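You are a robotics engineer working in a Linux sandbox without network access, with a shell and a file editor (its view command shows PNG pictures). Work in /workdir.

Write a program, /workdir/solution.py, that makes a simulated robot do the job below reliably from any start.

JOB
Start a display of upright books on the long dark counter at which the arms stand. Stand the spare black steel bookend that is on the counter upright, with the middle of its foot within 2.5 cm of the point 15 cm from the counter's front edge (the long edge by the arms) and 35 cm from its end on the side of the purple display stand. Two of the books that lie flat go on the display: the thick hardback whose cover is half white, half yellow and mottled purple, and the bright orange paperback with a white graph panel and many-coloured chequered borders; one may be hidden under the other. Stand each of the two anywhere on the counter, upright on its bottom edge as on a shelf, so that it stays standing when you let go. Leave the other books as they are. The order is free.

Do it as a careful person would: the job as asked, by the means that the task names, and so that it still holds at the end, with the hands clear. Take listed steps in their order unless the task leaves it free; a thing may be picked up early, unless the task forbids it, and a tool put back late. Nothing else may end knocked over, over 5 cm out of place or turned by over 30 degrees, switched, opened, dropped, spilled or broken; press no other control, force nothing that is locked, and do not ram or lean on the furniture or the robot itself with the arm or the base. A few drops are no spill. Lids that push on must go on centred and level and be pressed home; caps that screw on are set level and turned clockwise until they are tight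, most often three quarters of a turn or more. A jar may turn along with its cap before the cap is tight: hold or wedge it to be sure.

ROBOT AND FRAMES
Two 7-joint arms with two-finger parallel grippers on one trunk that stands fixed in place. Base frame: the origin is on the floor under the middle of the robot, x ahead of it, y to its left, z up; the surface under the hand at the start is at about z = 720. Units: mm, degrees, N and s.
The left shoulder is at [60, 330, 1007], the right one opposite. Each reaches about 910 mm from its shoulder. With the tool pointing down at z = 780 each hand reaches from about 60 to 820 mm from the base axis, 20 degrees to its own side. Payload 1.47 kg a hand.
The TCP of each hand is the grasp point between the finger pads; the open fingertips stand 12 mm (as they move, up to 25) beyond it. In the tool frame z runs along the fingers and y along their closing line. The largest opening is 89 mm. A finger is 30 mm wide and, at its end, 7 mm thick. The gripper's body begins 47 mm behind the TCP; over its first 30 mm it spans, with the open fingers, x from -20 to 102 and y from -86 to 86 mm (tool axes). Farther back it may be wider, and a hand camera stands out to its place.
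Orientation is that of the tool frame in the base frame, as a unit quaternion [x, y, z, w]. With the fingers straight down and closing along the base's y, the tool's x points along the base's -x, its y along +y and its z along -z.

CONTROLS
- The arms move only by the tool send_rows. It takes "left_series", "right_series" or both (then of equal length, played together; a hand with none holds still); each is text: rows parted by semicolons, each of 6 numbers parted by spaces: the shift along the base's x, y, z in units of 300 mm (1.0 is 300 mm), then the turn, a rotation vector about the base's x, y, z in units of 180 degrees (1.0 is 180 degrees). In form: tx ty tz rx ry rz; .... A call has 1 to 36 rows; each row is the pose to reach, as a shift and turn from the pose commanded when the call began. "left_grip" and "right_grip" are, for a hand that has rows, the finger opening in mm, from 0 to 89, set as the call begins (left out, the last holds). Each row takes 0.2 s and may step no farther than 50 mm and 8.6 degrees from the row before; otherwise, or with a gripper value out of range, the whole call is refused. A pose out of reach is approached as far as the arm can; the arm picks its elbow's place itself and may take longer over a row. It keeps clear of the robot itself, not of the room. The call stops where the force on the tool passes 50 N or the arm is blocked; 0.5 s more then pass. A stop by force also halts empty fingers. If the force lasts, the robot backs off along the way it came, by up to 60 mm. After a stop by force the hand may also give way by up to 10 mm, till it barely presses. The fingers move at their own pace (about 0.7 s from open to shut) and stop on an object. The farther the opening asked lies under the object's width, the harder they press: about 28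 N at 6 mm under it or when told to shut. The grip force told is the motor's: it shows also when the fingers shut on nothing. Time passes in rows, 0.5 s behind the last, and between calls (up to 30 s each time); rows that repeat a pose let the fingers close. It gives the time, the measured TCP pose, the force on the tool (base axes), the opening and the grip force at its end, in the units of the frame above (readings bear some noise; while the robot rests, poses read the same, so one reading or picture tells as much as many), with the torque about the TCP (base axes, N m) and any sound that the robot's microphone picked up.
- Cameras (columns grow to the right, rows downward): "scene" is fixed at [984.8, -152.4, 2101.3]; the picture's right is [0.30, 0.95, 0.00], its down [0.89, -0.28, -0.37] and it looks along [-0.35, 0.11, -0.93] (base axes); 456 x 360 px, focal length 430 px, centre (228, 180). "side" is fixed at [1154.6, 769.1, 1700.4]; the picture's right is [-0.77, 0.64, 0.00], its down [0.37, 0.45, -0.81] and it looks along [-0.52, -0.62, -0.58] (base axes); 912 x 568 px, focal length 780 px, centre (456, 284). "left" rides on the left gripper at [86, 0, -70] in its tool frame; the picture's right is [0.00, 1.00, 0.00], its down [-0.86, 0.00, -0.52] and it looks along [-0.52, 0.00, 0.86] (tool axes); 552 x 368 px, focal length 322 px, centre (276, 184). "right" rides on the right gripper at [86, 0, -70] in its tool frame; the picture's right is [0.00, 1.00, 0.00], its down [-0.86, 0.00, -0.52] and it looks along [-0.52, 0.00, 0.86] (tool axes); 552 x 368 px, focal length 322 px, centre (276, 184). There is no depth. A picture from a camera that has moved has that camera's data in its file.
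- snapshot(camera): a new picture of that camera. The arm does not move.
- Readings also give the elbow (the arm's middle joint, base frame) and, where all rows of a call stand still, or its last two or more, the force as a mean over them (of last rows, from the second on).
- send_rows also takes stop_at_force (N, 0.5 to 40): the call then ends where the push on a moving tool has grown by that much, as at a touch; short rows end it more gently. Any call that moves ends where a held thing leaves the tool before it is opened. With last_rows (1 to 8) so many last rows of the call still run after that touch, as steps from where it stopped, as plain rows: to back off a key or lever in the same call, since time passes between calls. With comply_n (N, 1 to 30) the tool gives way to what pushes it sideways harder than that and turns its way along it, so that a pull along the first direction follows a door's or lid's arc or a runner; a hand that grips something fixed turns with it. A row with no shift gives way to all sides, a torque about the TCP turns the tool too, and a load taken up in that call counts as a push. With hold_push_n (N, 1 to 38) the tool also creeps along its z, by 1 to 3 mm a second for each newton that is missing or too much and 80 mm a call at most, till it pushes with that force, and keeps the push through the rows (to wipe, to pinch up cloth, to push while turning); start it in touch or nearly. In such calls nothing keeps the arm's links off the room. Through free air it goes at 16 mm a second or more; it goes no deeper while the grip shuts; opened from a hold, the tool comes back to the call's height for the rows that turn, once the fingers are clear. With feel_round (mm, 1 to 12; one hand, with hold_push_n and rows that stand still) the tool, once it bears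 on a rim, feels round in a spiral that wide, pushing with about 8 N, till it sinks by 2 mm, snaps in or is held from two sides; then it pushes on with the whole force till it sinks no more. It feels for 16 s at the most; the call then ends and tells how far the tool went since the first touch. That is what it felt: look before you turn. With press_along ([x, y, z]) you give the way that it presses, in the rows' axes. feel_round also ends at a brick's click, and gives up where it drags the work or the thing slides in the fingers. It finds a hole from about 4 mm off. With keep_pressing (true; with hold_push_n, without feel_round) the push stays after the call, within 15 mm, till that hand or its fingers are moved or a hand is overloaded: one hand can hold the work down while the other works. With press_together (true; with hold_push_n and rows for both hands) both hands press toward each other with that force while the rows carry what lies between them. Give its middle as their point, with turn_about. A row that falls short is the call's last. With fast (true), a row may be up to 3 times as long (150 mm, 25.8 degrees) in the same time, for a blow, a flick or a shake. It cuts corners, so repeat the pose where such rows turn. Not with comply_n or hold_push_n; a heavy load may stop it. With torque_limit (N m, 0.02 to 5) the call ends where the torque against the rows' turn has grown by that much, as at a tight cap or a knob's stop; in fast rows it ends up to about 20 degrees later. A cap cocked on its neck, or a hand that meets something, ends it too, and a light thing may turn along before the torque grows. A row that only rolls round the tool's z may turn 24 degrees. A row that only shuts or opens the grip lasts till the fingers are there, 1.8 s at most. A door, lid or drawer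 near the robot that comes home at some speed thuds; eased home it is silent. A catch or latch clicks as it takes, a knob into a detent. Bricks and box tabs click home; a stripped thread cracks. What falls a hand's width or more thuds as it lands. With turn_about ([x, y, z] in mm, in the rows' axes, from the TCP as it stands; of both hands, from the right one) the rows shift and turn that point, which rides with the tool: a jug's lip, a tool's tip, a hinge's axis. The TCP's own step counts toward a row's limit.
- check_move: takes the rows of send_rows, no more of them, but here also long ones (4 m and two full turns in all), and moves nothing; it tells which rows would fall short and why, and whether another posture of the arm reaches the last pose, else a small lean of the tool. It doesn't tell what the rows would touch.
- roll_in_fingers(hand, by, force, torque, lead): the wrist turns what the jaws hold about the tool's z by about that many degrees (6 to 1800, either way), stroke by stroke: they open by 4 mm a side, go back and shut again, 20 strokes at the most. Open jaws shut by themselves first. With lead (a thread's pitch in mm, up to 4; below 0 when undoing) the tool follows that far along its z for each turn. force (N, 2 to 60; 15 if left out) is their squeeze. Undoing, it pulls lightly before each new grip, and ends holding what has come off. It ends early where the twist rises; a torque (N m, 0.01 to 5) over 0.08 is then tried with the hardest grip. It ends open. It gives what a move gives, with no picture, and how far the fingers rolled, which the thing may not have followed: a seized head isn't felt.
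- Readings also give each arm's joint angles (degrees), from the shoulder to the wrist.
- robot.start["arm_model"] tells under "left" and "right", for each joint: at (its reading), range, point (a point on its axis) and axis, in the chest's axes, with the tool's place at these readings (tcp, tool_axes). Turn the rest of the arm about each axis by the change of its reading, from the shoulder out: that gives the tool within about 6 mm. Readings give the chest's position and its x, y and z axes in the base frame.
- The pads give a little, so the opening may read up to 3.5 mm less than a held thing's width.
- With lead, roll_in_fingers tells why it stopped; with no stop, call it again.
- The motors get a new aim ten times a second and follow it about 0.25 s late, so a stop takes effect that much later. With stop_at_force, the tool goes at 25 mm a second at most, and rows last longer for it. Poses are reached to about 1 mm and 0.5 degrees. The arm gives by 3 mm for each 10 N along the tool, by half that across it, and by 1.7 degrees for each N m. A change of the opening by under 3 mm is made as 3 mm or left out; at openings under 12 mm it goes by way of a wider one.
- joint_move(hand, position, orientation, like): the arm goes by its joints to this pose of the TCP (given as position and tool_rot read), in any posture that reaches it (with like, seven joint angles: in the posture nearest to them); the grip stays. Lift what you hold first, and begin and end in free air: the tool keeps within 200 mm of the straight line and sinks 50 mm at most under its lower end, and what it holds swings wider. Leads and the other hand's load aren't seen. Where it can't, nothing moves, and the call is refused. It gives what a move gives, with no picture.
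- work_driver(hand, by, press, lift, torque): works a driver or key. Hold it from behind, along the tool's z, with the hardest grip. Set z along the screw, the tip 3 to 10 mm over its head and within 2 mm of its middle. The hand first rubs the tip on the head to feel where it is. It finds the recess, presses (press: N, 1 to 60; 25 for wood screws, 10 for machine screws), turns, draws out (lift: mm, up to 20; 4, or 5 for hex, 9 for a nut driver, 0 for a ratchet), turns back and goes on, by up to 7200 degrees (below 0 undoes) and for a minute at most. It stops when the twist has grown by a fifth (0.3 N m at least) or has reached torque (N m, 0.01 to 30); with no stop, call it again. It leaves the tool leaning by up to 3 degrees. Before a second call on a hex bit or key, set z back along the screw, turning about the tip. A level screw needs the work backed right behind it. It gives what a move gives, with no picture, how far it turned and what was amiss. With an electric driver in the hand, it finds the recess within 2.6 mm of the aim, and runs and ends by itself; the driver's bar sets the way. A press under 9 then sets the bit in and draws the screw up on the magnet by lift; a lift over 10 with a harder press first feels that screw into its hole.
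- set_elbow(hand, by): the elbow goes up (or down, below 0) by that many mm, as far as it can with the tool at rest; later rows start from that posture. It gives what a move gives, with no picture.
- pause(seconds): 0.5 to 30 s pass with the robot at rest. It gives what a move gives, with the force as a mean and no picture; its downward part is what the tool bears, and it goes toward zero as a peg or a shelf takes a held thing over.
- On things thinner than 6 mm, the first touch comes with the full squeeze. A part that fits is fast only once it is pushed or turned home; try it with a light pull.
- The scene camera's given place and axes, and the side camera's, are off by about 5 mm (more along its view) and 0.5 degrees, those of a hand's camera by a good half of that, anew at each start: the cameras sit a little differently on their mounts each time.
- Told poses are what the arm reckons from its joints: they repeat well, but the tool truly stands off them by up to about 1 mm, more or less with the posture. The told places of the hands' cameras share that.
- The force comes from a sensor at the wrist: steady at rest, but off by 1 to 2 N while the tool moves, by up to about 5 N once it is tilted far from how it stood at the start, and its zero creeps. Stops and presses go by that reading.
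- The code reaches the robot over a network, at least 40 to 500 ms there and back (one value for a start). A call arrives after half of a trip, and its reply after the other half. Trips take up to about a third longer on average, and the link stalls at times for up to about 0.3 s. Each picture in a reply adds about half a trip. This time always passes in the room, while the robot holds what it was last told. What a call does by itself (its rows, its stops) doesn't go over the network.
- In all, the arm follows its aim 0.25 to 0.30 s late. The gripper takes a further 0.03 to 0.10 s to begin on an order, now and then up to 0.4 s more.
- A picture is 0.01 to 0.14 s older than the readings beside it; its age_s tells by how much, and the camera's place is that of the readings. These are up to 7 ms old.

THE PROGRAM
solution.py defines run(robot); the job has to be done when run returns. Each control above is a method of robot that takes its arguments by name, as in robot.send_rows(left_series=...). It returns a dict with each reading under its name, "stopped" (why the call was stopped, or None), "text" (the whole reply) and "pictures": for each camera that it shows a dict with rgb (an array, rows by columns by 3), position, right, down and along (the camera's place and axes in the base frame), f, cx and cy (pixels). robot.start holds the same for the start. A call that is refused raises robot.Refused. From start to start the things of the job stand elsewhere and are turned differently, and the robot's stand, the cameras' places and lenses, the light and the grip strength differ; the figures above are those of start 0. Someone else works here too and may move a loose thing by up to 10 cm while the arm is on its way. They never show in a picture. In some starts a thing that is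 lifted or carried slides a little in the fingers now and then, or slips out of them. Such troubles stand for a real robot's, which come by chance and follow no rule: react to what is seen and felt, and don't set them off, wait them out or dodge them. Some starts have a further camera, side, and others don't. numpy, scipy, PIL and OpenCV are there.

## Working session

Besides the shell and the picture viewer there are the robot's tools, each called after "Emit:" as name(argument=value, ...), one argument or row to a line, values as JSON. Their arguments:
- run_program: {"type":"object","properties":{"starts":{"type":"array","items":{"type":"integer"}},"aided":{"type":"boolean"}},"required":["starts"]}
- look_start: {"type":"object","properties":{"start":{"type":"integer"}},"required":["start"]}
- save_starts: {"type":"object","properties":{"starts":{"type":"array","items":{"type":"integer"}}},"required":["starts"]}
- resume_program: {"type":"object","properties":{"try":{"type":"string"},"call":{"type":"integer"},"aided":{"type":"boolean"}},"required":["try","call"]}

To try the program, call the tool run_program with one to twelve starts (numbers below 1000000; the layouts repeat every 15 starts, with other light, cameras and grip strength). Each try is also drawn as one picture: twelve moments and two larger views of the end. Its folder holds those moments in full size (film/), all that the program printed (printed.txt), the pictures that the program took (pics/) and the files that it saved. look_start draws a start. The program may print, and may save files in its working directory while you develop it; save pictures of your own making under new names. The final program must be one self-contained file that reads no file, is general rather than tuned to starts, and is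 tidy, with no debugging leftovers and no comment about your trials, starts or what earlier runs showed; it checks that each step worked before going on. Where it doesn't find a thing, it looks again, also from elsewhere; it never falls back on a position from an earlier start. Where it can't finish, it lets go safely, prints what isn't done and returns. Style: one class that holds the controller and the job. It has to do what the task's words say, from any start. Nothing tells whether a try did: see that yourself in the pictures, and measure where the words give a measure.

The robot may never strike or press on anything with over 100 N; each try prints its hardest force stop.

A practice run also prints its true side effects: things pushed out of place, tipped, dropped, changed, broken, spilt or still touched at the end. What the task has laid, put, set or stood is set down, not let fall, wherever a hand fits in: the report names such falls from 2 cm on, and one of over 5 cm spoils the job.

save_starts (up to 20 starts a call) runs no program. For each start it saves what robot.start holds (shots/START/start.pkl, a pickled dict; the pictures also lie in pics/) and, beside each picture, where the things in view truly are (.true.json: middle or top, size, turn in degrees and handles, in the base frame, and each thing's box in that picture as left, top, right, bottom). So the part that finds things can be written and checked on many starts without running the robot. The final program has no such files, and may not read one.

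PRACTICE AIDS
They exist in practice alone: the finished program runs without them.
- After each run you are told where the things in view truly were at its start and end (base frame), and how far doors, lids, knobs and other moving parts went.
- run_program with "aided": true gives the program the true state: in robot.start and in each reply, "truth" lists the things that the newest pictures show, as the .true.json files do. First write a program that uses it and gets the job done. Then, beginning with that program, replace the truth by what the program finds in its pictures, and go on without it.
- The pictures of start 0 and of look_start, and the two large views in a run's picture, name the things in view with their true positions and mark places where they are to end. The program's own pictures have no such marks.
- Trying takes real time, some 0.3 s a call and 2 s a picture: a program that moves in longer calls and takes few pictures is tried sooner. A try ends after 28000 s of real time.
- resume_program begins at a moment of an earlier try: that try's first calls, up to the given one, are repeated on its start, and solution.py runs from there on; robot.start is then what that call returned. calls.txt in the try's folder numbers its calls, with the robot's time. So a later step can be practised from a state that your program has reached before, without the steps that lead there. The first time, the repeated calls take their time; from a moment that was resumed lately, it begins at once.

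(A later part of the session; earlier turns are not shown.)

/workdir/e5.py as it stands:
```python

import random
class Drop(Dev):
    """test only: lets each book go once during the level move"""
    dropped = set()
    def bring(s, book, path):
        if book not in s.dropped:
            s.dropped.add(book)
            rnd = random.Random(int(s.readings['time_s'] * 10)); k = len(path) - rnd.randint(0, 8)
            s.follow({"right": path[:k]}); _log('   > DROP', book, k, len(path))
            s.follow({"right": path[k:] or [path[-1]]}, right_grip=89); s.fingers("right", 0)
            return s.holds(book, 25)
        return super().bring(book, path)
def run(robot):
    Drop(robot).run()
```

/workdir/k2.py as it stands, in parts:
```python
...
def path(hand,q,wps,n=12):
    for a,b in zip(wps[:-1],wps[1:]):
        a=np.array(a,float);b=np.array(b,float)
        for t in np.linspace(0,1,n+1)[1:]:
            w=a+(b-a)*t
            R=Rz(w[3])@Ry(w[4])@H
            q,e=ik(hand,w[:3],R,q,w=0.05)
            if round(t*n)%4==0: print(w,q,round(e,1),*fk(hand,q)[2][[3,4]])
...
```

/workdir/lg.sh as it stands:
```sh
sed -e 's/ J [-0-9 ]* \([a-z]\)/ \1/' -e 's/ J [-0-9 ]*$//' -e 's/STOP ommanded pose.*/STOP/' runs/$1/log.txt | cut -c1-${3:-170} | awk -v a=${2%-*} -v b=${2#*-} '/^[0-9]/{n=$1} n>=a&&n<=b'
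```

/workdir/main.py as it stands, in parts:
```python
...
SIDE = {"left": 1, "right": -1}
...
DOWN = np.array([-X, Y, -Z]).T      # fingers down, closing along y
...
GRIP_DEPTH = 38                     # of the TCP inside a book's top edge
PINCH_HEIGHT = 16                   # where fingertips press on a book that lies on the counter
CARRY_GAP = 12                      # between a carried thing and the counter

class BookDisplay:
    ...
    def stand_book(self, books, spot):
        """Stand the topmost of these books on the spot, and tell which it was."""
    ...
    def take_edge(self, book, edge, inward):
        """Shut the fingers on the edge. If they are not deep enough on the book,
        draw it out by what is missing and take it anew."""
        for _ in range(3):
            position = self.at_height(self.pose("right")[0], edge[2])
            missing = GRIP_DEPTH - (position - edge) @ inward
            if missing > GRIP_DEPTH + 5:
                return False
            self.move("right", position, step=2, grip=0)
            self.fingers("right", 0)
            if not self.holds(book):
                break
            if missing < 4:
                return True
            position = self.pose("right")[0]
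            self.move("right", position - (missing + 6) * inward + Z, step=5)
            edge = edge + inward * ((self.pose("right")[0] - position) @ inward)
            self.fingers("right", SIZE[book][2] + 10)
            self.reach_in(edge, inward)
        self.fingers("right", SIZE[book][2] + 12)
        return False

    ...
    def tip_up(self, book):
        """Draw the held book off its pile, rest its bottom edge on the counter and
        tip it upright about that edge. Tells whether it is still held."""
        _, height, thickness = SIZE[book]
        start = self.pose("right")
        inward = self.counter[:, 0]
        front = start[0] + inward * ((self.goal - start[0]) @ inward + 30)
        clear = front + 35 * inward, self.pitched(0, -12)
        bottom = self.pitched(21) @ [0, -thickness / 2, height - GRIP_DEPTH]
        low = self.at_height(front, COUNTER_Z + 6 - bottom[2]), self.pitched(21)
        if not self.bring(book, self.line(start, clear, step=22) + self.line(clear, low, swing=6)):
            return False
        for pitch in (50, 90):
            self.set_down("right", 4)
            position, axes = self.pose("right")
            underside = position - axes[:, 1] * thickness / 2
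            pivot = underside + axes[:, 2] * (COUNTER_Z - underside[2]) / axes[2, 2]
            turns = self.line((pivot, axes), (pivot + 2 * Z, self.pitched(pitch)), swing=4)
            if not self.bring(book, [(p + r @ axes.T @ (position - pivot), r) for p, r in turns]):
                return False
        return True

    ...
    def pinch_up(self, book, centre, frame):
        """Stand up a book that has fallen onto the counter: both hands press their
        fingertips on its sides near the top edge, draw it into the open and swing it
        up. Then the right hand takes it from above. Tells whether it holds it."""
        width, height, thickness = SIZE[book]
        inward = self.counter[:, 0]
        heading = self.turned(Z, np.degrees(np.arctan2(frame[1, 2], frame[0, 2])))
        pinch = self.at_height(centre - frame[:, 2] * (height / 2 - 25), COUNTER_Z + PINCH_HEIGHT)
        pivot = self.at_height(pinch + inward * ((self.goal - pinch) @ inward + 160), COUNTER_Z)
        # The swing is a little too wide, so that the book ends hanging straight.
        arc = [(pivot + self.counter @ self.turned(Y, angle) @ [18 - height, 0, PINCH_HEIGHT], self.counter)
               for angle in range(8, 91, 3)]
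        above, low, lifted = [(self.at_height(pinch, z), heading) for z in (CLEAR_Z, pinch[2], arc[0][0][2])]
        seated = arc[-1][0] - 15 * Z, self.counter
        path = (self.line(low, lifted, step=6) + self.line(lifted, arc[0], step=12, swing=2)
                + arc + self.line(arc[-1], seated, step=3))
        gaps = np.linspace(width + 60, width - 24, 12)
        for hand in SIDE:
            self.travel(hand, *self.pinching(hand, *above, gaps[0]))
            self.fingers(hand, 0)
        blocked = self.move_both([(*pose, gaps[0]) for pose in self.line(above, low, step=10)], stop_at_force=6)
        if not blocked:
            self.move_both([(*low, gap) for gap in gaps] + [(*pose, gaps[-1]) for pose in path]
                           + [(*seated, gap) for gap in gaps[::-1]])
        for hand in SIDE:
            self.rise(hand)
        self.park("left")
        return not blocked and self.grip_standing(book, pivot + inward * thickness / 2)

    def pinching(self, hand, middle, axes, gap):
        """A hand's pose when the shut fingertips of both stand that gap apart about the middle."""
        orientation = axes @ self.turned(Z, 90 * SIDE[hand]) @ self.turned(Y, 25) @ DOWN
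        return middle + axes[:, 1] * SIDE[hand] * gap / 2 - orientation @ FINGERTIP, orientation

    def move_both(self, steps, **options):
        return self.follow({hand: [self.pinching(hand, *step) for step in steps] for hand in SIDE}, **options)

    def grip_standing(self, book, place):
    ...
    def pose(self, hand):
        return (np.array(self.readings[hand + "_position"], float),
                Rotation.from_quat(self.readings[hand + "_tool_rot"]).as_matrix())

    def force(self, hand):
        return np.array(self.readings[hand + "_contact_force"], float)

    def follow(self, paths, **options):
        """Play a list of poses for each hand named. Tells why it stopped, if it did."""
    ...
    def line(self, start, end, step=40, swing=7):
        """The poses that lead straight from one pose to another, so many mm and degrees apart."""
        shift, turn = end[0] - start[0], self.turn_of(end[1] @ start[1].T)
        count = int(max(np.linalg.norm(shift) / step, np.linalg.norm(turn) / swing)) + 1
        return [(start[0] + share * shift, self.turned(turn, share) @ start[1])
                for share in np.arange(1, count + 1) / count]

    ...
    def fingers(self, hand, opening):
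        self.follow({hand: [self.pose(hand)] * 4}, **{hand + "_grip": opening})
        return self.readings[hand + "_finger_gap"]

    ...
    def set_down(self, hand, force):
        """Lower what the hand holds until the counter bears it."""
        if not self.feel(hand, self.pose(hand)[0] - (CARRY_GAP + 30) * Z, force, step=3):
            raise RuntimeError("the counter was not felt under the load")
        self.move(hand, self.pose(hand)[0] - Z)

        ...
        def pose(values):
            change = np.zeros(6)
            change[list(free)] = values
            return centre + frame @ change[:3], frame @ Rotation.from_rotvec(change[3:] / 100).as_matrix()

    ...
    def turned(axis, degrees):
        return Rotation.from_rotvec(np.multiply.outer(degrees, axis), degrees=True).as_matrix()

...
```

Emit:
run_program(
  starts=[117,118,121,114,120],
  aided=true,
)

```text
start 117: the program ran to its end; ended at 672 s after 263 calls; force stops 0; side effects: none; picture: runs/016_start117/film.png
truly, at the start (base frame, mm): spare bookend middle [374.0, 334.0, 817.0], turned -98.0 degrees; table top top [647.0, 0.0, 720.0], turned -90.0 degrees; writing handbook hardback middle [779.0, -125.0, 821.0], turned 90.0 degrees; highland journeys paperback middle [820.0, -120.0, 790.0], turned 90.0 degrees; slip pad middle [598.0, 400.0, 724.0], turned 2.0 degrees; back half of the writing handbook hardback middle [779.0, -125.0, 840.0], turned to -0.0 degrees (shut 0.0, open 178.0); ink pad middle [584.0, 540.0, 727.0], turned -90.0 degrees; back half of the highland journeys paperback middle [820.0, -120.0, 805.0], turned to -0.0 degrees (shut 0.0, open 178.0); ink pad lid middle [658.0, 540.0, 723.0], turned to 178.0 degrees (shut 0.0, open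 178.0)
truly, at the end (base frame, mm): spare bookend middle [446.0, 278.0, 817.0], turned -90.0 degrees; table top top [647.0, 0.0, 720.0], turned -90.0 degrees; writing handbook hardback middle [444.0, 137.0, 826.0], turned -1.0 degrees; highland journeys paperback middle [630.0, -170.0, 727.0], turned 81.0 degrees; back half of the highland journeys paperback middle [630.0, -170.0, 742.0], turned to -0.0 degrees (shut 0.0, open 178.0); back half of the writing handbook hardback middle [444.0, 118.0, 826.0], turned to 0.0 degrees (shut 0.0, open 178.0); back half of the business basics paperback middle [897.0, -117.0, 777.0], turned to -0.0 degrees (shut 0.0, open 178.0); back half of the hundred years paperback middle [879.0, -117.0, 753.0], turned to -0.0 degrees (shut 0.0, open 178.0); business basics paperback middle [898.0, -117.0, 765.0], turned -75.0 degrees; hundred years paperback middle [879.0, -117.0, 740.0], turned -114.0 degrees; front half of the school diaries paperback middle [872.0, -68.0, 730.0], turned to -0.0 degrees (shut 0.0, open 178.0); school diaries paperback middle [872.0, -68.0, 723.0], turned -65.0 degrees
truly, parts that move: back half of the writing handbook hardback turns from 0 (shut) to 178 (open) degrees: -0 at the start, -0 to 3 on the way, 0 at the end; back half of the highland journeys paperback turns from 0 (shut) to 178 (open) degrees: -0 at the start, -0 to -0 on the way, -0 at the end; ink pad lid turns from 0 (shut) to 178 (open) degrees: 178 at the start, 178 to 178 on the way, 178 at the end; barcode scanner trigger turns from 0 (shut) to 12 (open) degrees: -0 at the start, -0 to -0 on the way, -0 at the end; back half of the business basics paperback turns from 0 (shut) to 178 (open) degrees: -0 at the start, -0 to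 -0 on the way, -0 at the end; back half of the hundred years paperback turns from 0 (shut) to 178 (open) degrees: -0 at the start, -0 to -0 on the way, -0 at the end; front half of the school diaries paperback turns from 0 (shut) to 178 (open) degrees: -0 at the start, -0 to -0 on the way, -0 at the end; back half of the world letters paperback turns from 0 (shut) to 178 (open) degrees: -0 at the start, -0 to -0 on the way, -0 at the end
Stopped: a book could not be picked up and carried
Not done: paperback

start 118: the program ran to its end; ended at 329 s after 169 calls; force stops 0; side effects: none; picture: runs/016_start118/film.png
truly, at the start (base frame, mm): spare bookend middle [288.0, 288.0, 817.0], turned 58.0 degrees; table top top [547.0, -50.0, 720.0], turned -90.0 degrees; writing handbook hardback middle [679.0, -175.0, 821.0], turned 90.0 degrees; highland journeys paperback middle [720.0, -170.0, 790.0], turned 90.0 degrees; slip pad middle [498.0, 350.0, 724.0], turned 2.0 degrees; back half of the writing handbook hardback middle [679.0, -175.0, 840.0], turned to -0.0 degrees (shut 0.0, open 178.0); ink pad middle [484.0, 490.0, 727.0], turned -90.0 degrees; ink pad lid middle [558.0, 490.0, 723.0], turned to 178.0 degrees (shut 0.0, open 178.0); back half of the highland journeys paperback middle [720.0, -170.0, 805.0], turned to -0.0 degrees (shut 0.0, open 178.0); rubber stamp middle [630.0, 510.0, 759.0], turned -80.0 degrees; back half of the world letters paperback middle [768.0, 71.0, 761.0], turned to -0.0 degrees (shut 0.0, open 178.0); world letters paperback middle [768.0, 71.0, 754.0], turned -48.0 degrees; back half of the business basics paperback middle [767.0, -165.0, 776.0], turned to -0.0 degrees (shut 0.0, open 178.0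); back half of the hundred years paperback middle [749.0, -163.0, 753.0], turned to -0.0 degrees (shut 0.0, open 178.0); front half of the home almanac paperback middle [782.0, 108.0, 730.0], turned to -0.0 degrees (shut 0.0, open 178.0); business basics paperback middle [768.0, -166.0, 765.0], turned -80.0 degrees
truly, at the end (base frame, mm): spare bookend middle [341.0, 224.0, 817.0], turned 90.0 degrees; table top top [547.0, -50.0, 720.0], turned -90.0 degrees; writing handbook hardback middle [340.0, 80.0, 826.0], turned 0.0 degrees; highland journeys paperback middle [335.0, -51.0, 828.0], turned 0.0 degrees; barcode scanner trigger middle [491.0, -625.0, 845.0], turned to -0.0 degrees (shut 0.0, open 12.0); barcode scanner middle [525.0, -625.0, 816.0], turned -90.0 degrees; sponge middle [480.0, -520.0, 736.0]
truly, parts that move: back half of the writing handbook hardback turns from 0 (shut) to 178 (open) degrees: -0 at the start, -0 to -0 on the way, -0 at the end; ink pad lid turns from 0 (shut) to 178 (open) degrees: 178 at the start, 178 to 178 on the way, 178 at the end; back half of the highland journeys paperback turns from 0 (shut) to 178 (open) degrees: -0 at the start, -0 to -0 on the way, -0 at the end; back half of the world letters paperback turns from 0 (shut) to 178 (open) degrees: -0 at the start, -0 to -0 on the way, -0 at the end; back half of the business basics paperback turns from 0 (shut) to 178 (open) degrees: -0 at the start, -0 to -0 on the way, -0 at the end; back half of the hundred years paperback turns from 0 (shut) to 178 (open) degrees: -0 at the start, -0 to -0 on the way, -0 at the end; front half of the home almanac paperback turns from 0 (shut) to 178 (open) degrees: -0 at the start, -0 to -0 on the way, -0 at the end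; barcode scanner trigger turns from 0 (shut) to 12 (open) degrees: -0 at the start, -0 to -0 on the way, -0 at the end
The display stands.

start 121: the program ran to its end; ended at 369 s after 181 calls; force stops 0; side effects: none; picture: runs/016_start121/film.png
truly, at the start (base frame, mm): spare bookend middle [410.0, 100.0, 817.0], turned 61.0 degrees; table top top [597.0, -100.0, 720.0], turned -90.0 degrees; writing handbook hardback middle [729.0, -225.0, 821.0], turned 90.0 degrees; highland journeys paperback middle [770.0, -220.0, 790.0], turned 90.0 degrees; slip pad middle [548.0, 300.0, 724.0], turned 2.0 degrees; back half of the writing handbook hardback middle [729.0, -225.0, 840.0], turned to -0.0 degrees (shut 0.0, open 178.0); ink pad middle [534.0, 440.0, 727.0], turned -90.0 degrees; back half of the highland journeys paperback middle [770.0, -220.0, 805.0], turned to -0.0 degrees (shut 0.0, open 178.0); ink pad lid middle [608.0, 440.0, 723.0], turned to 178.0 degrees (shut 0.0, open 178.0)
truly, at the end (base frame, mm): spare bookend middle [396.0, 177.0, 817.0], turned 90.0 degrees; table top top [597.0, -100.0, 720.0], turned -90.0 degrees; writing handbook hardback middle [394.0, 36.0, 826.0], turned 0.0 degrees; highland journeys paperback middle [396.0, -96.0, 828.0], turned 0.0 degrees; barcode scanner trigger middle [541.0, -675.0, 845.0], turned to -0.0 degrees (shut 0.0, open 12.0); barcode scanner middle [575.0, -675.0, 816.0], turned -90.0 degrees
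truly, parts that move: back half of the writing handbook hardback turns from 0 (shut) to 178 (open) degrees: -0 at the start, -0 to 5.8 on the way, 0 at the end; back half of the highland journeys paperback turns from 0 (shut) to 178 (open) degrees: -0 at the start, -0 to -0 on the way, -0 at the end; ink pad lid turns from 0 (shut) to 178 (open) degrees: 178 at the start, 178 to 178 on the way, 178 at the end; barcode scanner trigger turns from 0 (shut) to 12 (open) degrees: -0 at the start, -0 to -0 on the way, -0 at the end; back half of the world letters paperback turns from 0 (shut) to 178 (open) degrees: -0 at the start, -0 to -0 on the way, -0 at the end; back half of the business basics paperback turns from 0 (shut) to 178 (open) degrees: -0 at the start, -0 to -0 on the way, -0 at the end; back half of the hundred years paperback turns from 0 (shut) to 178 (open) degrees: -0 at the start, -0 to -0 on the way, -0 at the end; front half of the school diaries paperback turns from 0 (shut) to 178 (open) degrees: -0 at the start, -0 to -0 on the way, -0 at the end
The display stands.

start 114: the program ran to its end; ended at 294 s after 179 calls; force stops 0; side effects: none; picture: runs/016_start114/film.png
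truly, at the start (base frame, mm): spare bookend middle [290.0, -18.0, 817.0], turned -50.0 degrees; table top top [547.0, -100.0, 720.0], turned -90.0 degrees; writing handbook hardback middle [679.0, -225.0, 821.0], turned 90.0 degrees; highland journeys paperback middle [720.0, -220.0, 790.0], turned 90.0 degrees; back half of the writing handbook hardback middle [679.0, -225.0, 840.0], turned to -0.0 degrees (shut 0.0, open 178.0); slip pad middle [498.0, 300.0, 724.0], turned 2.0 degrees; back half of the highland journeys paperback middle [720.0, -220.0, 805.0], turned to -0.0 degrees (shut 0.0, open 178.0); back half of the world letters paperback middle [768.0, 21.0, 761.0], turned to -0.0 degrees (shut 0.0, open 178.0); world letters paperback middle [768.0, 21.0, 754.0], turned -48.0 degrees; front half of the old prose paperback middle [792.0, 42.0, 746.0], turned to -0.0 degrees (shut 0.0, open 178.0); front half of the home almanac paperback middle [782.0, 58.0, 730.0], turned to -0.0 degrees (shut 0.0, open 178.0); old prose paperback middle [792.0, 42.0, 738.0], turned -43.0 degrees; home almanac paperback middle [782.0, 58.0, 723.0], turned -54.0 degrees
truly, at the end (base frame, mm): spare bookend middle [338.0, 174.0, 817.0], turned -90.0 degrees; table top top [547.0, -100.0, 720.0], turned -90.0 degrees; writing handbook hardback middle [369.0, 33.0, 826.0], turned 0.0 degrees; highland journeys paperback middle [373.0, -98.0, 828.0], turned 0.0 degrees; barcode scanner trigger middle [491.0, -675.0, 845.0], turned to -0.0 degrees (shut 0.0, open 12.0); barcode scanner middle [525.0, -675.0, 816.0], turned -90.0 degrees
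truly, parts that move: back half of the writing handbook hardback turns from 0 (shut) to 178 (open) degrees: -0 at the start, -0 to -0 on the way, -0 at the end; back half of the highland journeys paperback turns from 0 (shut) to 178 (open) degrees: -0 at the start, -0 to -0 on the way, -0 at the end; back half of the world letters paperback turns from 0 (shut) to 178 (open) degrees: -0 at the start, -0 to -0 on the way, -0 at the end; front half of the old prose paperback turns from 0 (shut) to 178 (open) degrees: -0 at the start, -0 to -0 on the way, -0 at the end; front half of the home almanac paperback turns from 0 (shut) to 178 (open) degrees: -0 at the start, -0 to -0 on the way, -0 at the end; ink pad lid turns from 0 (shut) to 178 (open) degrees: 178 at the start, 178 to 178 on the way, 178 at the end; barcode scanner trigger turns from 0 (shut) to 12 (open) degrees: -0 at the start, -0 to -0 on the way, -0 at the end; back half of the business basics paperback turns from 0 (shut) to 178 (open) degrees: -0 at the start, -0 to -0 on the way, -0 at the end
The display stands.

start 120: the program ran to its end; ended at 500 s after 240 calls; force stops 0; side effects: none; picture: runs/016_start120/film.png
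truly, at the start (base frame, mm): spare bookend middle [450.0, 169.0, 817.0], turned -90.0 degrees; table top top [597.0, -50.0, 720.0], turned -90.0 degrees; writing handbook hardback middle [729.0, -175.0, 821.0], turned 90.0 degrees; highland journeys paperback middle [770.0, -170.0, 790.0], turned 90.0 degrees; slip pad middle [548.0, 350.0, 724.0], turned 2.0 degrees; back half of the writing handbook hardback middle [729.0, -175.0, 840.0], turned to -0.0 degrees (shut 0.0, open 178.0); ink pad middle [534.0, 490.0, 727.0], turned -90.0 degrees; ink pad lid middle [608.0, 490.0, 723.0], turned to 178.0 degrees (shut 0.0, open 178.0); back half of the highland journeys paperback middle [770.0, -170.0, 805.0], turned to -0.0 degrees (shut 0.0, open 178.0); back half of the world letters paperback middle [818.0, 71.0, 761.0], turned to -0.0 degrees (shut 0.0, open 178.0); world letters paperback middle [818.0, 71.0, 754.0], turned -48.0 degrees; rubber stamp middle [680.0, 510.0, 759.0], turned -80.0 degrees; front half of the home almanac paperback middle [832.0, 108.0, 730.0], turned to -0.0 degrees (shut 0.0, open 178.0); front half of the old prose paperback middle [842.0, 92.0, 746.0], turned to -0.0 degrees (shut 0.0, open 178.0); home almanac paperback middle [832.0, 108.0, 723.0], turned -54.0 degrees; sponge middle [530.0, -520.0, 736.0]
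truly, at the end (base frame, mm): spare bookend middle [397.0, 227.0, 817.0], turned -90.0 degrees; table top top [597.0, -50.0, 720.0], turned -90.0 degrees; writing handbook hardback middle [398.0, 86.0, 826.0], turned 0.0 degrees; highland journeys paperback middle [797.0, -173.0, 790.0], turned 87.0 degrees; back half of the highland journeys paperback middle [797.0, -173.0, 805.0], turned to -0.0 degrees (shut 0.0, open 178.0); back half of the writing handbook hardback middle [398.0, 67.0, 826.0], turned to -0.0 degrees (shut 0.0, open 178.0); back half of the business basics paperback middle [825.0, -165.0, 777.0], turned to -0.0 degrees (shut 0.0, open 178.0); back half of the hundred years paperback middle [802.0, -162.0, 753.0], turned to -0.0 degrees (shut 0.0, open 178.0); business basics paperback middle [826.0, -165.0, 765.0], turned -82.0 degrees; hundred years paperback middle [802.0, -162.0, 740.0], turned -121.0 degrees; front half of the school diaries paperback middle [823.0, -118.0, 730.0], turned to -0.0 degrees (shut 0.0, open 178.0); school diaries paperback middle [823.0, -118.0, 723.0], turned -66.0 degrees
truly, parts that move: back half of the writing handbook hardback turns from 0 (shut) to 178 (open) degrees: -0 at the start, -0 to -0 on the way, -0 at the end; ink pad lid turns from 0 (shut) to 178 (open) degrees: 178 at the start, 178 to 178 on the way, 178 at the end; back half of the highland journeys paperback turns from 0 (shut) to 178 (open) degrees: -0 at the start, -0 to -0 on the way, -0 at the end; back half of the world letters paperback turns from 0 (shut) to 178 (open) degrees: -0 at the start, -0 to -0 on the way, -0 at the end; front half of the home almanac paperback turns from 0 (shut) to 178 (open) degrees: -0 at the start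, -0 to -0 on the way, -0 at the end; front half of the old prose paperback turns from 0 (shut) to 178 (open) degrees: -0 at the start, -0 to -0 on the way, -0 at the end; barcode scanner trigger turns from 0 (shut) to 12 (open) degrees: -0 at the start, -0 to -0 on the way, -0 at the end; back half of the business basics paperback turns from 0 (shut) to 178 (open) degrees: -0 at the start, -0 to -0 on the way, -0 at the end
Stopped: a book could not be picked up and carried
Not done: paperback
```

```bash
cd /workdir && cat > ev.sh <<'E'
grep -E "> (DROP|tip_up|pinch_up|carry_book|grip_book|take_edge|measure_book)|pinch_up/move_both|grip_standing/fingers|let_go/rise" runs/$1/log.txt | sed -e 's/ J [-0-9 ]* \([a-z]\)/ \1/' -e 's/ T [-0-9. ]* gap/ gap/' -e 's/STOP.*/STOP/' -e 's/stand_book.//' -e 's/rel .*\]//' | cut -c1-${2:-130}
E
for s in 117 121 120; do echo == $s; sh ev.sh 016_start$s; done; for s in 118 114; do echo == $s; grep -A3 DROP runs/016_start$s/log.txt | cut -c1-150; done
```

```text
== 117
   > measure_book hardback [[778.7, -123.6, 849.5], [1.0, -0.0, 0.0]] 
   > take_edge hardback True 
   > grip_book hardback True 
   > DROP hardback 4 12
   > tip_up hardback False 
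78 let_go/rise/move r 159.5 504 -133 1080 F 0.3 -0.1 -0.1 gap 25.0 0 wr [616, -148, 729] y84 t0  
89 pinch_up/move_both l 194.6 544 -11 752 F -0.1 0.1 0.2 gap 0.0 17 wr [616, -148, 729] y84 t0  
90 pinch_up/move_both l 202.6 450 -40 847 F -1.7 20 -1.7 gap 0.0 15 wr [518, -139, 778] y89 t28  
91 pinch_up/move_both l 210.8 616 -15 915 F 0.3 0 0.2 gap 0.0 17 wr [619, -140, 826] y89 t90  
92 pinch_up/move_both l 211.8 617 -12 916 F 0.4 0 0.2 gap 0.0 17 wr [620, -140, 826] y89 t91  
98 pinch_up/grip_standing/fingers r 228.2 622 -137 894 F 2 1.1 1.1 gap 38.1 21 wr [614, -140, 826] y90 t89  
   > pinch_up hardback True 
   > carry_book hardback True 
   > measure_book paperback [[831.5, -118.2, 811.4], [1.0, 0.02, 0.0]] 
   > take_edge paperback True 
   > grip_book paperback True 
   > DROP paperback 9 15
   > tip_up paperback False 
158 let_go/rise/move r 353.5 522 -141 1080 F 0 0 -0.5 gap 25.0 0 hi [630, -170, 727] y81 t0  
169 pinch_up/move_both l 389.9 574 -25 764 F -0.2 0 0.3 gap 0.0 15 hi [630, -170, 727] y81 t0  
170 pinch_up/move_both l 391.2 577 -25 764 F 0.1 0 0.1 gap 0.0 15 hi [630, -170, 727] y81 t0  STOP
176 pinch_up/grip_standing/fingers r 410.4 618 -155 898 F 0 0.4 -0.3 gap 0.0 17 hi [630, -170, 727] y81 t0  
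   > pinch_up paperback False 
179 let_go/rise/move r 417.9 618 -155 1079 F 0.2 0.5 -0.6 gap 25.0 0 hi [630, -170, 727] y81 t0  
190 pinch_up/move_both l 453.4 575 -24 764 F 0.2 0.1 0.6 gap 0.0 18 hi [630, -170, 727] y81 t0  
191 pinch_up/move_both l 454.6 577 -24 765 F -0.1 0.2 0.6 gap 0.0 17 hi [630, -170, 727] y81 t0  STOP
197 pinch_up/grip_standing/fingers r 473.6 618 -154 899 F -0.1 0.4 -0.3 gap 0.0 17 hi [630, -170, 727] y81 t0  
   > pinch_up paperback False 
200 let_go/rise/move r 481.2 618 -154 1079 F -0.1 0.3 -0.7 gap 25.0 0 hi [630, -170, 727] y81 t0  
211 pinch_up/move_both l 517.3 576 -24 765 F 0.3 0.3 0 gap 0.0 14 hi [630, -170, 727] y81 t0  
212 pinch_up/move_both l 518.5 578 -24 766 F 0.4 -0.1 0.1 gap 0.0 13 hi [630, -170, 727] y81 t0  STOP
218 pinch_up/grip_standing/fingers r 537.7 617 -154 898 F 0 0.4 -0.2 gap 0.0 16 hi [630, -170, 727] y81 t0  
   > pinch_up paperback False 
221 let_go/rise/move r 545.4 618 -154 1081 F 0 0.2 -0.1 gap 25.0 0 hi [630, -170, 727] y81 t0  
232 pinch_up/move_both l 580.4 577 -24 766 F 0 -0.2 0.1 gap 0.0 15 hi [630, -170, 727] y81 t0  
233 pinch_up/move_both l 581.6 579 -25 768 F 0.1 -0.7 -0.4 gap 0.0 15 hi [630, -170, 727] y81 t0  STOP
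239 pinch_up/grip_standing/fingers r 601.0 618 -154 897 F 0.1 0 -0.1 gap 0.0 15 hi [630, -170, 727] y81 t0  
   > pinch_up paperback False 
242 let_go/rise/move r 608.5 618 -155 1079 F 0 0.3 -1 gap 25.0 0 hi [630, -170, 727] y81 t0  
253 pinch_up/move_both l 643.4 577 -26 767 F 0.3 -0.4 0.2 gap 0.0 17 hi [630, -170, 727] y81 t0  
254 pinch_up/move_both l 644.6 579 -26 768 F -0.2 -0.2 0.1 gap 0.0 17 hi [630, -170, 727] y81 t0  STOP
260 pinch_up/grip_standing/fingers r 665.0 618 -154 898 F 0.3 -0.1 -0.3 gap 0.0 13 hi [630, -170, 727] y81 t0  
   > pinch_up paperback False 
263 let_go/rise/move r 672.3 618 -153 1080 F 0.1 0 -0.6 gap 25.0 0 hi [630, -170, 727] y81 t0  
== 121
   > measure_book hardback [[730.5, -225.2, 848.7], [1.0, -0.0, 0.0]] 
   > take_edge hardback True 
   > grip_book hardback True 
   > DROP hardback 4 12
   > tip_up hardback False 
79 let_go/rise/move r 149.8 492 -251 1080 F 0.2 0 -0.2 gap 24.8 0 wr [592, -265, 729] y88 t0  
90 pinch_up/move_both l 183.4 516 -133 752 F -0.1 0.3 0.7 gap 0.0 23 wr [592, -265, 729] y88 t0  
91 pinch_up/move_both l 191.3 386 -162 817 F -1 20.1 -3.5 gap 0.0 22 wr [457, -261, 761] y89 t17  
92 pinch_up/move_both l 199.3 569 -149 916 F 0 0.3 0.6 gap 0.0 23 wr [558, -261, 826] y84 t90   click
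93 pinch_up/move_both l 200.8 569 -134 916 F 0.2 0.1 0.7 gap 0.0 23 wr [558, -261, 826] y84 t90  
99 pinch_up/grip_standing/fingers r 216.2 575 -262 894 F -0.4 -0.9 2.8 gap 37.9 28 wr [566, -264, 826] y90 t90  
   > pinch_up hardback True 
   > carry_book hardback True 
   > measure_book paperback [[810.4, -223.7, 810.8], [0.99, 0.1, 0.0]] 
   > take_edge paperback True 
   > grip_book paperback True 
   > DROP paperback 14 16
   > tip_up paperback True 
   > carry_book paperback True 
== 120
   > measure_book hardback [[733.3, -175.1, 849.2], [1.0, -0.0, 0.0]] 
   > take_edge hardback True 
   > grip_book hardback True 
   > DROP hardback 4 12
   > tip_up hardback True 
   > carry_book hardback True 
   > measure_book paperback [[797.4, -172.0, 811.1], [1.0, -0.04, 0.0]] 
   > take_edge paperback False 
   > grip_book paperback False 
   > measure_book paperback [[798.3, -171.8, 811.0], [1.0, -0.04, 0.0]] 
   > take_edge paperback False 
   > grip_book paperback False 
   > measure_book paperback [[798.4, -171.8, 811.2], [1.0, -0.04, 0.0]] 
   > take_edge paperback False 
   > grip_book paperback False 
   > measure_book paperback [[800.5, -171.4, 811.0], [1.0, -0.04, 0.0]] 
   > take_edge paperback False 
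   > grip_book paperback False 
   > measure_book paperback [[801.7, -171.5, 811.2], [1.0, -0.05, 0.0]] 
   > take_edge paperback False 
   > grip_book paperback False 
   > measure_book paperback [[802.6, -171.4, 811.0], [1.0, -0.05, 0.0]] 
   > take_edge paperback False 
   > grip_book paperback False 
== 118
   > DROP hardback 6 13
68 stand_book/tip_up/bring r 135.2 368 -173 806 F 1 0.7 -0.4 T 0.09 0.46 -0.11 gap 88.8 0 J 36 12 26 159 -94 73 78 wr [440, -179, 755] y86 t14 rel [20
69 tip_up/bring/fingers r 137.7 368 -173 806 F -0.3 0.7 3.7 T -0.4 0.1 -0.22 gap 40.0 26 J 36 12 26 159 -94 74 78 wr [457, -185, 765] y86 t19 rel [21,
70 set_down/feel/move r 139.9 367 -174 793 F 2.3 0.7 3.6 T -0.19 0.24 0.04 gap 40.0 25 J 38 19 26 157 -95 80 82 wr [458, -186, 759] y86 t14 rel [22, -
--
   > DROP paperback 14 14
131 stand_book/tip_up/bring r 262.2 369 -170 802 F 1.9 -0.1 -0.2 T 0.08 0.38 -0.13 gap 88.8 0 J 28 14 34 158 -96 76 79 hi [422, -191, 753] y71 t14 rel
132 tip_up/bring/fingers r 264.4 369 -169 803 F 1.2 0.3 3.5 T 0.1 0.59 -0.09 gap 28.8 28 J 28 14 34 159 -96 76 79 hi [440, -198, 765] y71 t21 rel [-3,
133 set_down/feel/move r 266.1 369 -170 797 F 2.4 0.2 3.9 T 0.06 0.16 -0.06 gap 28.8 27 J 30 17 33 158 -96 79 81 hi [441, -198, 761] y71 t19 rel [-2, 
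== 114
   > DROP hardback 7 12
84 stand_book/tip_up/bring r 137.8 372 -225 806 F 0.3 0 -4.8 T -0.13 -0.22 0.02 gap 88.8 0 J 32 6 22 167 -103 70 82 wr [431, -233, 757] y81 t15 rel [1
85 tip_up/bring/fingers r 139.6 372 -226 806 F -2.2 0.4 -0.2 T -0.43 -0.12 -0.09 gap 38.1 28 J 32 6 22 167 -102 70 81 wr [448, -240, 768] y80 t20 rel 
86 set_down/feel/move r 141.2 371 -225 799 F -0.6 0.7 -0.2 T -0.3 -0.05 0.1 gap 38.1 28 J 34 12 22 165 -102 75 84 wr [448, -240, 763] y80 t18 rel [13,
--
   > DROP paperback 8 14
147 stand_book/tip_up/bring r 241.2 372 -218 803 F -1 -0.2 -3.6 T -0.11 -0.14 0.05 gap 88.8 0 J 27 8 28 166 -102 71 81 hi [435, -226, 753] y84 t14 rel
148 tip_up/bring/fingers r 243.9 372 -218 802 F 0.8 -0.8 -0.1 T -0.62 -0.6 0.03 gap 29.1 28 J 28 10 28 165 -102 73 82 hi [454, -233, 766] y83 t19 rel 
149 set_down/feel/move r 245.0 372 -218 800 F -1.2 0.6 -0.2 T -0.27 -0.11 0.1 gap 29.1 28 J 28 11 28 165 -102 75 82 hi [453, -233, 765] y83 t18 rel [1
```

```bash
cd /workdir && grep -E "^(169|170) " runs/016_start117/log.txt | cut -c1-330; sh lg.sh 016_start117 134-152 150 | grep -v "^   >"; echo; grep -n "take_edge paperback False" runs/016_start120/log.txt | head -1; sh lg.sh 016_start120 118-130 150 | grep -v "^   >"
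```

```text
169 stand_book/pinch_up/move_both l 389.9 574 -25 764 F -0.2 0 0.3 T 0 -0.03 0 gap 0.0 15 J 35 41 -7 97 46 41 -104 hi [630, -170, 727] y81 t0 rel [106, -76, 92] 
170 stand_book/pinch_up/move_both l 391.2 577 -25 764 F 0.1 0 0.1 T 0 -0.01 -0.01 gap 0.0 15 J 35 41 -7 97 45 40 -104 hi [630, -170, 727] y81 t0 rel [105, -73, 93] STOP earm on something outside); the commanded pose is now the measured one
134 stand_book/grip_book/move r 296.4 654 -123 846 F 0.3 0.7 -0.4 T 0.01 -0.05 -0.13 gap 48.6 0 hi [833, -121, 790] y91 t0 rel [-3, -56, 180] 
135 grip_book/feel/move r 299.0 654 -122 803 F 0.7 0 0.1 T 0.01 -0.01 -0.03 gap 48.6 0 hi [833, -121, 790] y91 t0 rel [-3, -12, 179] 
136 reach_in/feel/move r 305.9 740 -121 801 F 0.3 0.2 0.3 T 0.01 0.04 -0.05 gap 48.6 0 hi [834, -121, 790] y91 t0 rel [-2, -11, 95] STOP
137 grip_book/reach_in/move r 307.0 735 -121 802 F 0.4 -0.3 0 T 0.01 -0.01 -0.01 gap 48.6 0 hi [834, -121, 790] y91 t0 rel [-3, -12, 99] 
138 snap scene
139 grip_book/take_edge/move r 309.0 735 -121 798 F -1.7 -0.8 1.3 T -0.02 0.04 -0.06 gap 28.8 20 hi [834, -121, 790] y91 t0 rel [-2, -7, 99] 
140 grip_book/take_edge/fingers r 310.6 735 -121 798 F -1 -1.2 2.4 T -0.02 -0.01 -0.03 gap 28.8 20 hi [834, -121, 790] y91 t0 rel [-3, -7, 99] 
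141 grip_book/take_edge/move r 312.8 703 -122 798 F 3 -0.8 1 T -0.01 -0.07 -0.06 gap 28.8 20 hi [803, -122, 790] y91 t0 rel [-2, -7, 100] 
142 grip_book/take_edge/fingers r 314.7 703 -121 797 F 0.4 0 -0.1 T 0.02 -0.04 -0.04 gap 38.7 0 hi [803, -122, 790] y91 t0 rel [-3, -7, 100] 
143 reach_in/feel/move r 317.5 730 -121 797 F 0.4 0.2 -0.2 T 0.01 -0.04 -0.05 gap 38.7 0 hi [803, -122, 790] y91 t0 rel [-3, -6, 73] 
144 grip_book/take_edge/move r 318.7 730 -121 798 F 2.2 0.9 1.2 T -0.01 -0.01 -0.03 gap 28.8 21 hi [803, -122, 790] y91 t0 rel [-3, -7, 73] 
145 grip_book/take_edge/fingers r 320.4 730 -121 798 F 1.8 1.1 2.5 T 0 -0.03 -0.02 gap 28.8 21 hi [802, -122, 790] y91 t0 rel [-3, -7, 72] 
146 stand_book/grip_book/move r 322.9 730 -121 812 F 0.6 0 -7.4 T 0.04 0.42 -0.03 gap 28.8 21 hi [803, -122, 803] y91 t1 rel [-2, -9, 73] 
147 stand_book/tip_up/bring r 325.7 549 -121 813 F 0.8 0 -7.1 T 0.13 0.45 -0.05 gap 29.1 21 hi [620, -136, 804] y81 t1 rel [-3, -9, 73] 
148 stand_book/tip_up/bring r 327.7 474 -120 803 F 0.9 0 -3.3 T -0.08 -0.06 -0.07 gap 89.0 1 hi [547, -129, 752] y86 t13 rel [17, -23, 85] 
149 tip_up/bring/fingers r 330.8 474 -121 804 F 0 0.5 -0.2 T -0.47 -0.5 0.02 gap 30.1 21 hi [566, -136, 765] y85 t18 rel [18, -5, 99] 
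150 set_down/feel/move r 334.6 473 -120 769 F 0.3 1.1 2.3 T -0.37 -0.24 -0.13 gap 34.6 21 hi [569, -138, 745] y85 t9 rel [16, 8, 99] STOP
151 tip_up/set_down/move r 335.6 473 -119 770 F -0.5 0.8 5.3 T -0.62 -0.65 -0.23 gap 33.9 21 hi [569, -137, 745] y85 t9 rel [17, 8, 99] 
152 tip_up/bring/bring r 338.0 510 -135 818 F -2.4 2.1 1.6 T -0.7 -0.66 -0.08 gap 43.2 21 hi [602, -154, 769] y82 t20 rel [14, 39, 97] 

172:   > take_edge paperback False 
118 snap scene
119 stand_book/grip_book/move r 228.3 620 -166 848 F 1.1 1.4 1.2 T 0 0.17 -0.22 gap 49.0 0 hi [791, -174, 790] y88 t0 rel [-3, -58, 172] 
120 grip_book/feel/move r 231.8 620 -166 801 F 1.1 1.3 1.2 T 0 0.18 -0.19 gap 49.0 0 hi [791, -174, 790] y88 t0 rel [-3, -11, 171] 
121 reach_in/feel/move r 237.0 679 -168 800 F 0.8 1.3 1.2 T 0.01 0.18 -0.19 gap 49.0 0 hi [792, -174, 790] y88 t0 rel [-3, -10, 113] STOP
122 grip_book/reach_in/move r 238.0 675 -167 801 F 1 1.2 1.1 T 0.01 0.16 -0.18 gap 49.0 0 hi [792, -174, 790] y88 t0 rel [-4, -11, 117] 
123 snap scene
124 stand_book/grip_book/move r 241.0 575 -164 801 F 1 1.6 1.1 T 0.01 0.16 -0.24 gap 49.0 0 hi [792, -174, 790] y88 t0 rel [-3, -11, 217] 
125 grip_book/rise/move r 244.1 575 -164 1080 F 1.1 1.2 1.1 T 0.01 0.16 -0.18 gap 49.0 0 hi [792, -174, 790] y88 t0 rel [-5, -290, 218] 
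126 find_book/fly/fingers r 246.2 575 -164 1080 F 1.1 1.3 1 T 0 0.14 -0.2 gap 88.7 0 hi [792, -174, 790] y88 t0 rel [-6, -290, 217] 
127 stand_book/find_book/fly r 251.3 506 -166 1150 F -0.1 -0.2 0.2 T 0.03 -0.01 0 gap 88.7 0 wr [398, 86, 826] y0 t90 rel [137, 209, 343] 
128 snap right
129 inspect_book/travel/move r 255.5 698 -181 1040 F -0.1 0 0.4 T 0 0 0 gap 88.7 0 hi [792, -174, 790] y88 t0 rel [-91, -4, 252] 
130 snap right
```

```bash
cd /workdir && python - <<'E'
s=open('main.py').read()
s=s.replace("self.turned(Z, 90 * SIDE[hand]) @ self.turned(Y, 25) @ DOWN","self.turned(Z, 90 * SIDE[hand]) @ self.turned(Y, PINCH_LEAN[hand]) @ DOWN")
s=s.replace('''CARRY_GAP = 12 ''','''PINCH_LEAN = {"left": 12, "right": 28}      # the left wrist stays above a standing book
CARRY_GAP = 12 ''')
s=s.replace('''        return self.follow({hand: [self.pinching(hand, *step) for step in steps] for hand in SIDE}, **options)
''','''        """Take both hands through these pinching poses. Tells whether they got to the last."""
        paths = {hand: [self.pinching(hand, *step) for step in steps] for hand in SIDE}
        return not self.follow(paths, **options) and all(
            np.linalg.norm(self.pose(hand)[0] - path[-1][0]) < 6 for hand, path in paths.items())
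''')
s=s.replace('''        blocked = self.move_both([(*pose, gaps[0]) for pose in self.line(above, low, step=10)], stop_at_force=6)
        if not blocked:
            self.move_both([(*low, gap) for gap in gaps] + [(*pose, gaps[-1]) for pose in path]
                           + [(*seated, gap) for gap in gaps[::-1]])
''','''        descent = [(*pose, gaps[0]) for pose in self.line(above, low, step=10)]
        swing = ([(*low, gap) for gap in gaps] + [(*pose, gaps[-1]) for pose in path]
                 + [(*seated, gap) for gap in gaps[::-1]])
        swung = self.move_both(descent, stop_at_force=6) and self.move_both(swing)
''').replace("return not blocked and self.grip_standing","return swung and self.grip_standing")
s=s.replace("if missing > GRIP_DEPTH + 5:","if missing > GRIP_DEPTH + 16:")
s=s.replace('''        if not self.bring(book, self.line(start, clear''','''        laden = self.force("right")[2]
        if not self.bring(book, self.line(start, clear''').replace('''            self.set_down("right", 4)
            position, axes''','''            if self.force("right")[2] < laden + 3:
                self.set_down("right", 4)
            position, axes''')
open('main.py','w').write(s)
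e=open('e5.py').read().replace("k = len(path) - rnd.randint(0, 8)","k = len(path) - rnd.randint(4, 9)").replace('''s.follow({"right": path[k:] or [path[-1]]}, right_grip=89); s.fingers("right", 0)''','''s.follow({"right": path[k:] + [(path[-1][0] - 30 * X, path[-1][1])]}, right_grip=89); s.fingers("right", 0)''')
open('e5.py','w').write(e)
E
cat main.py dev.py e5.py > solution.py
```

```text
(no output)
```

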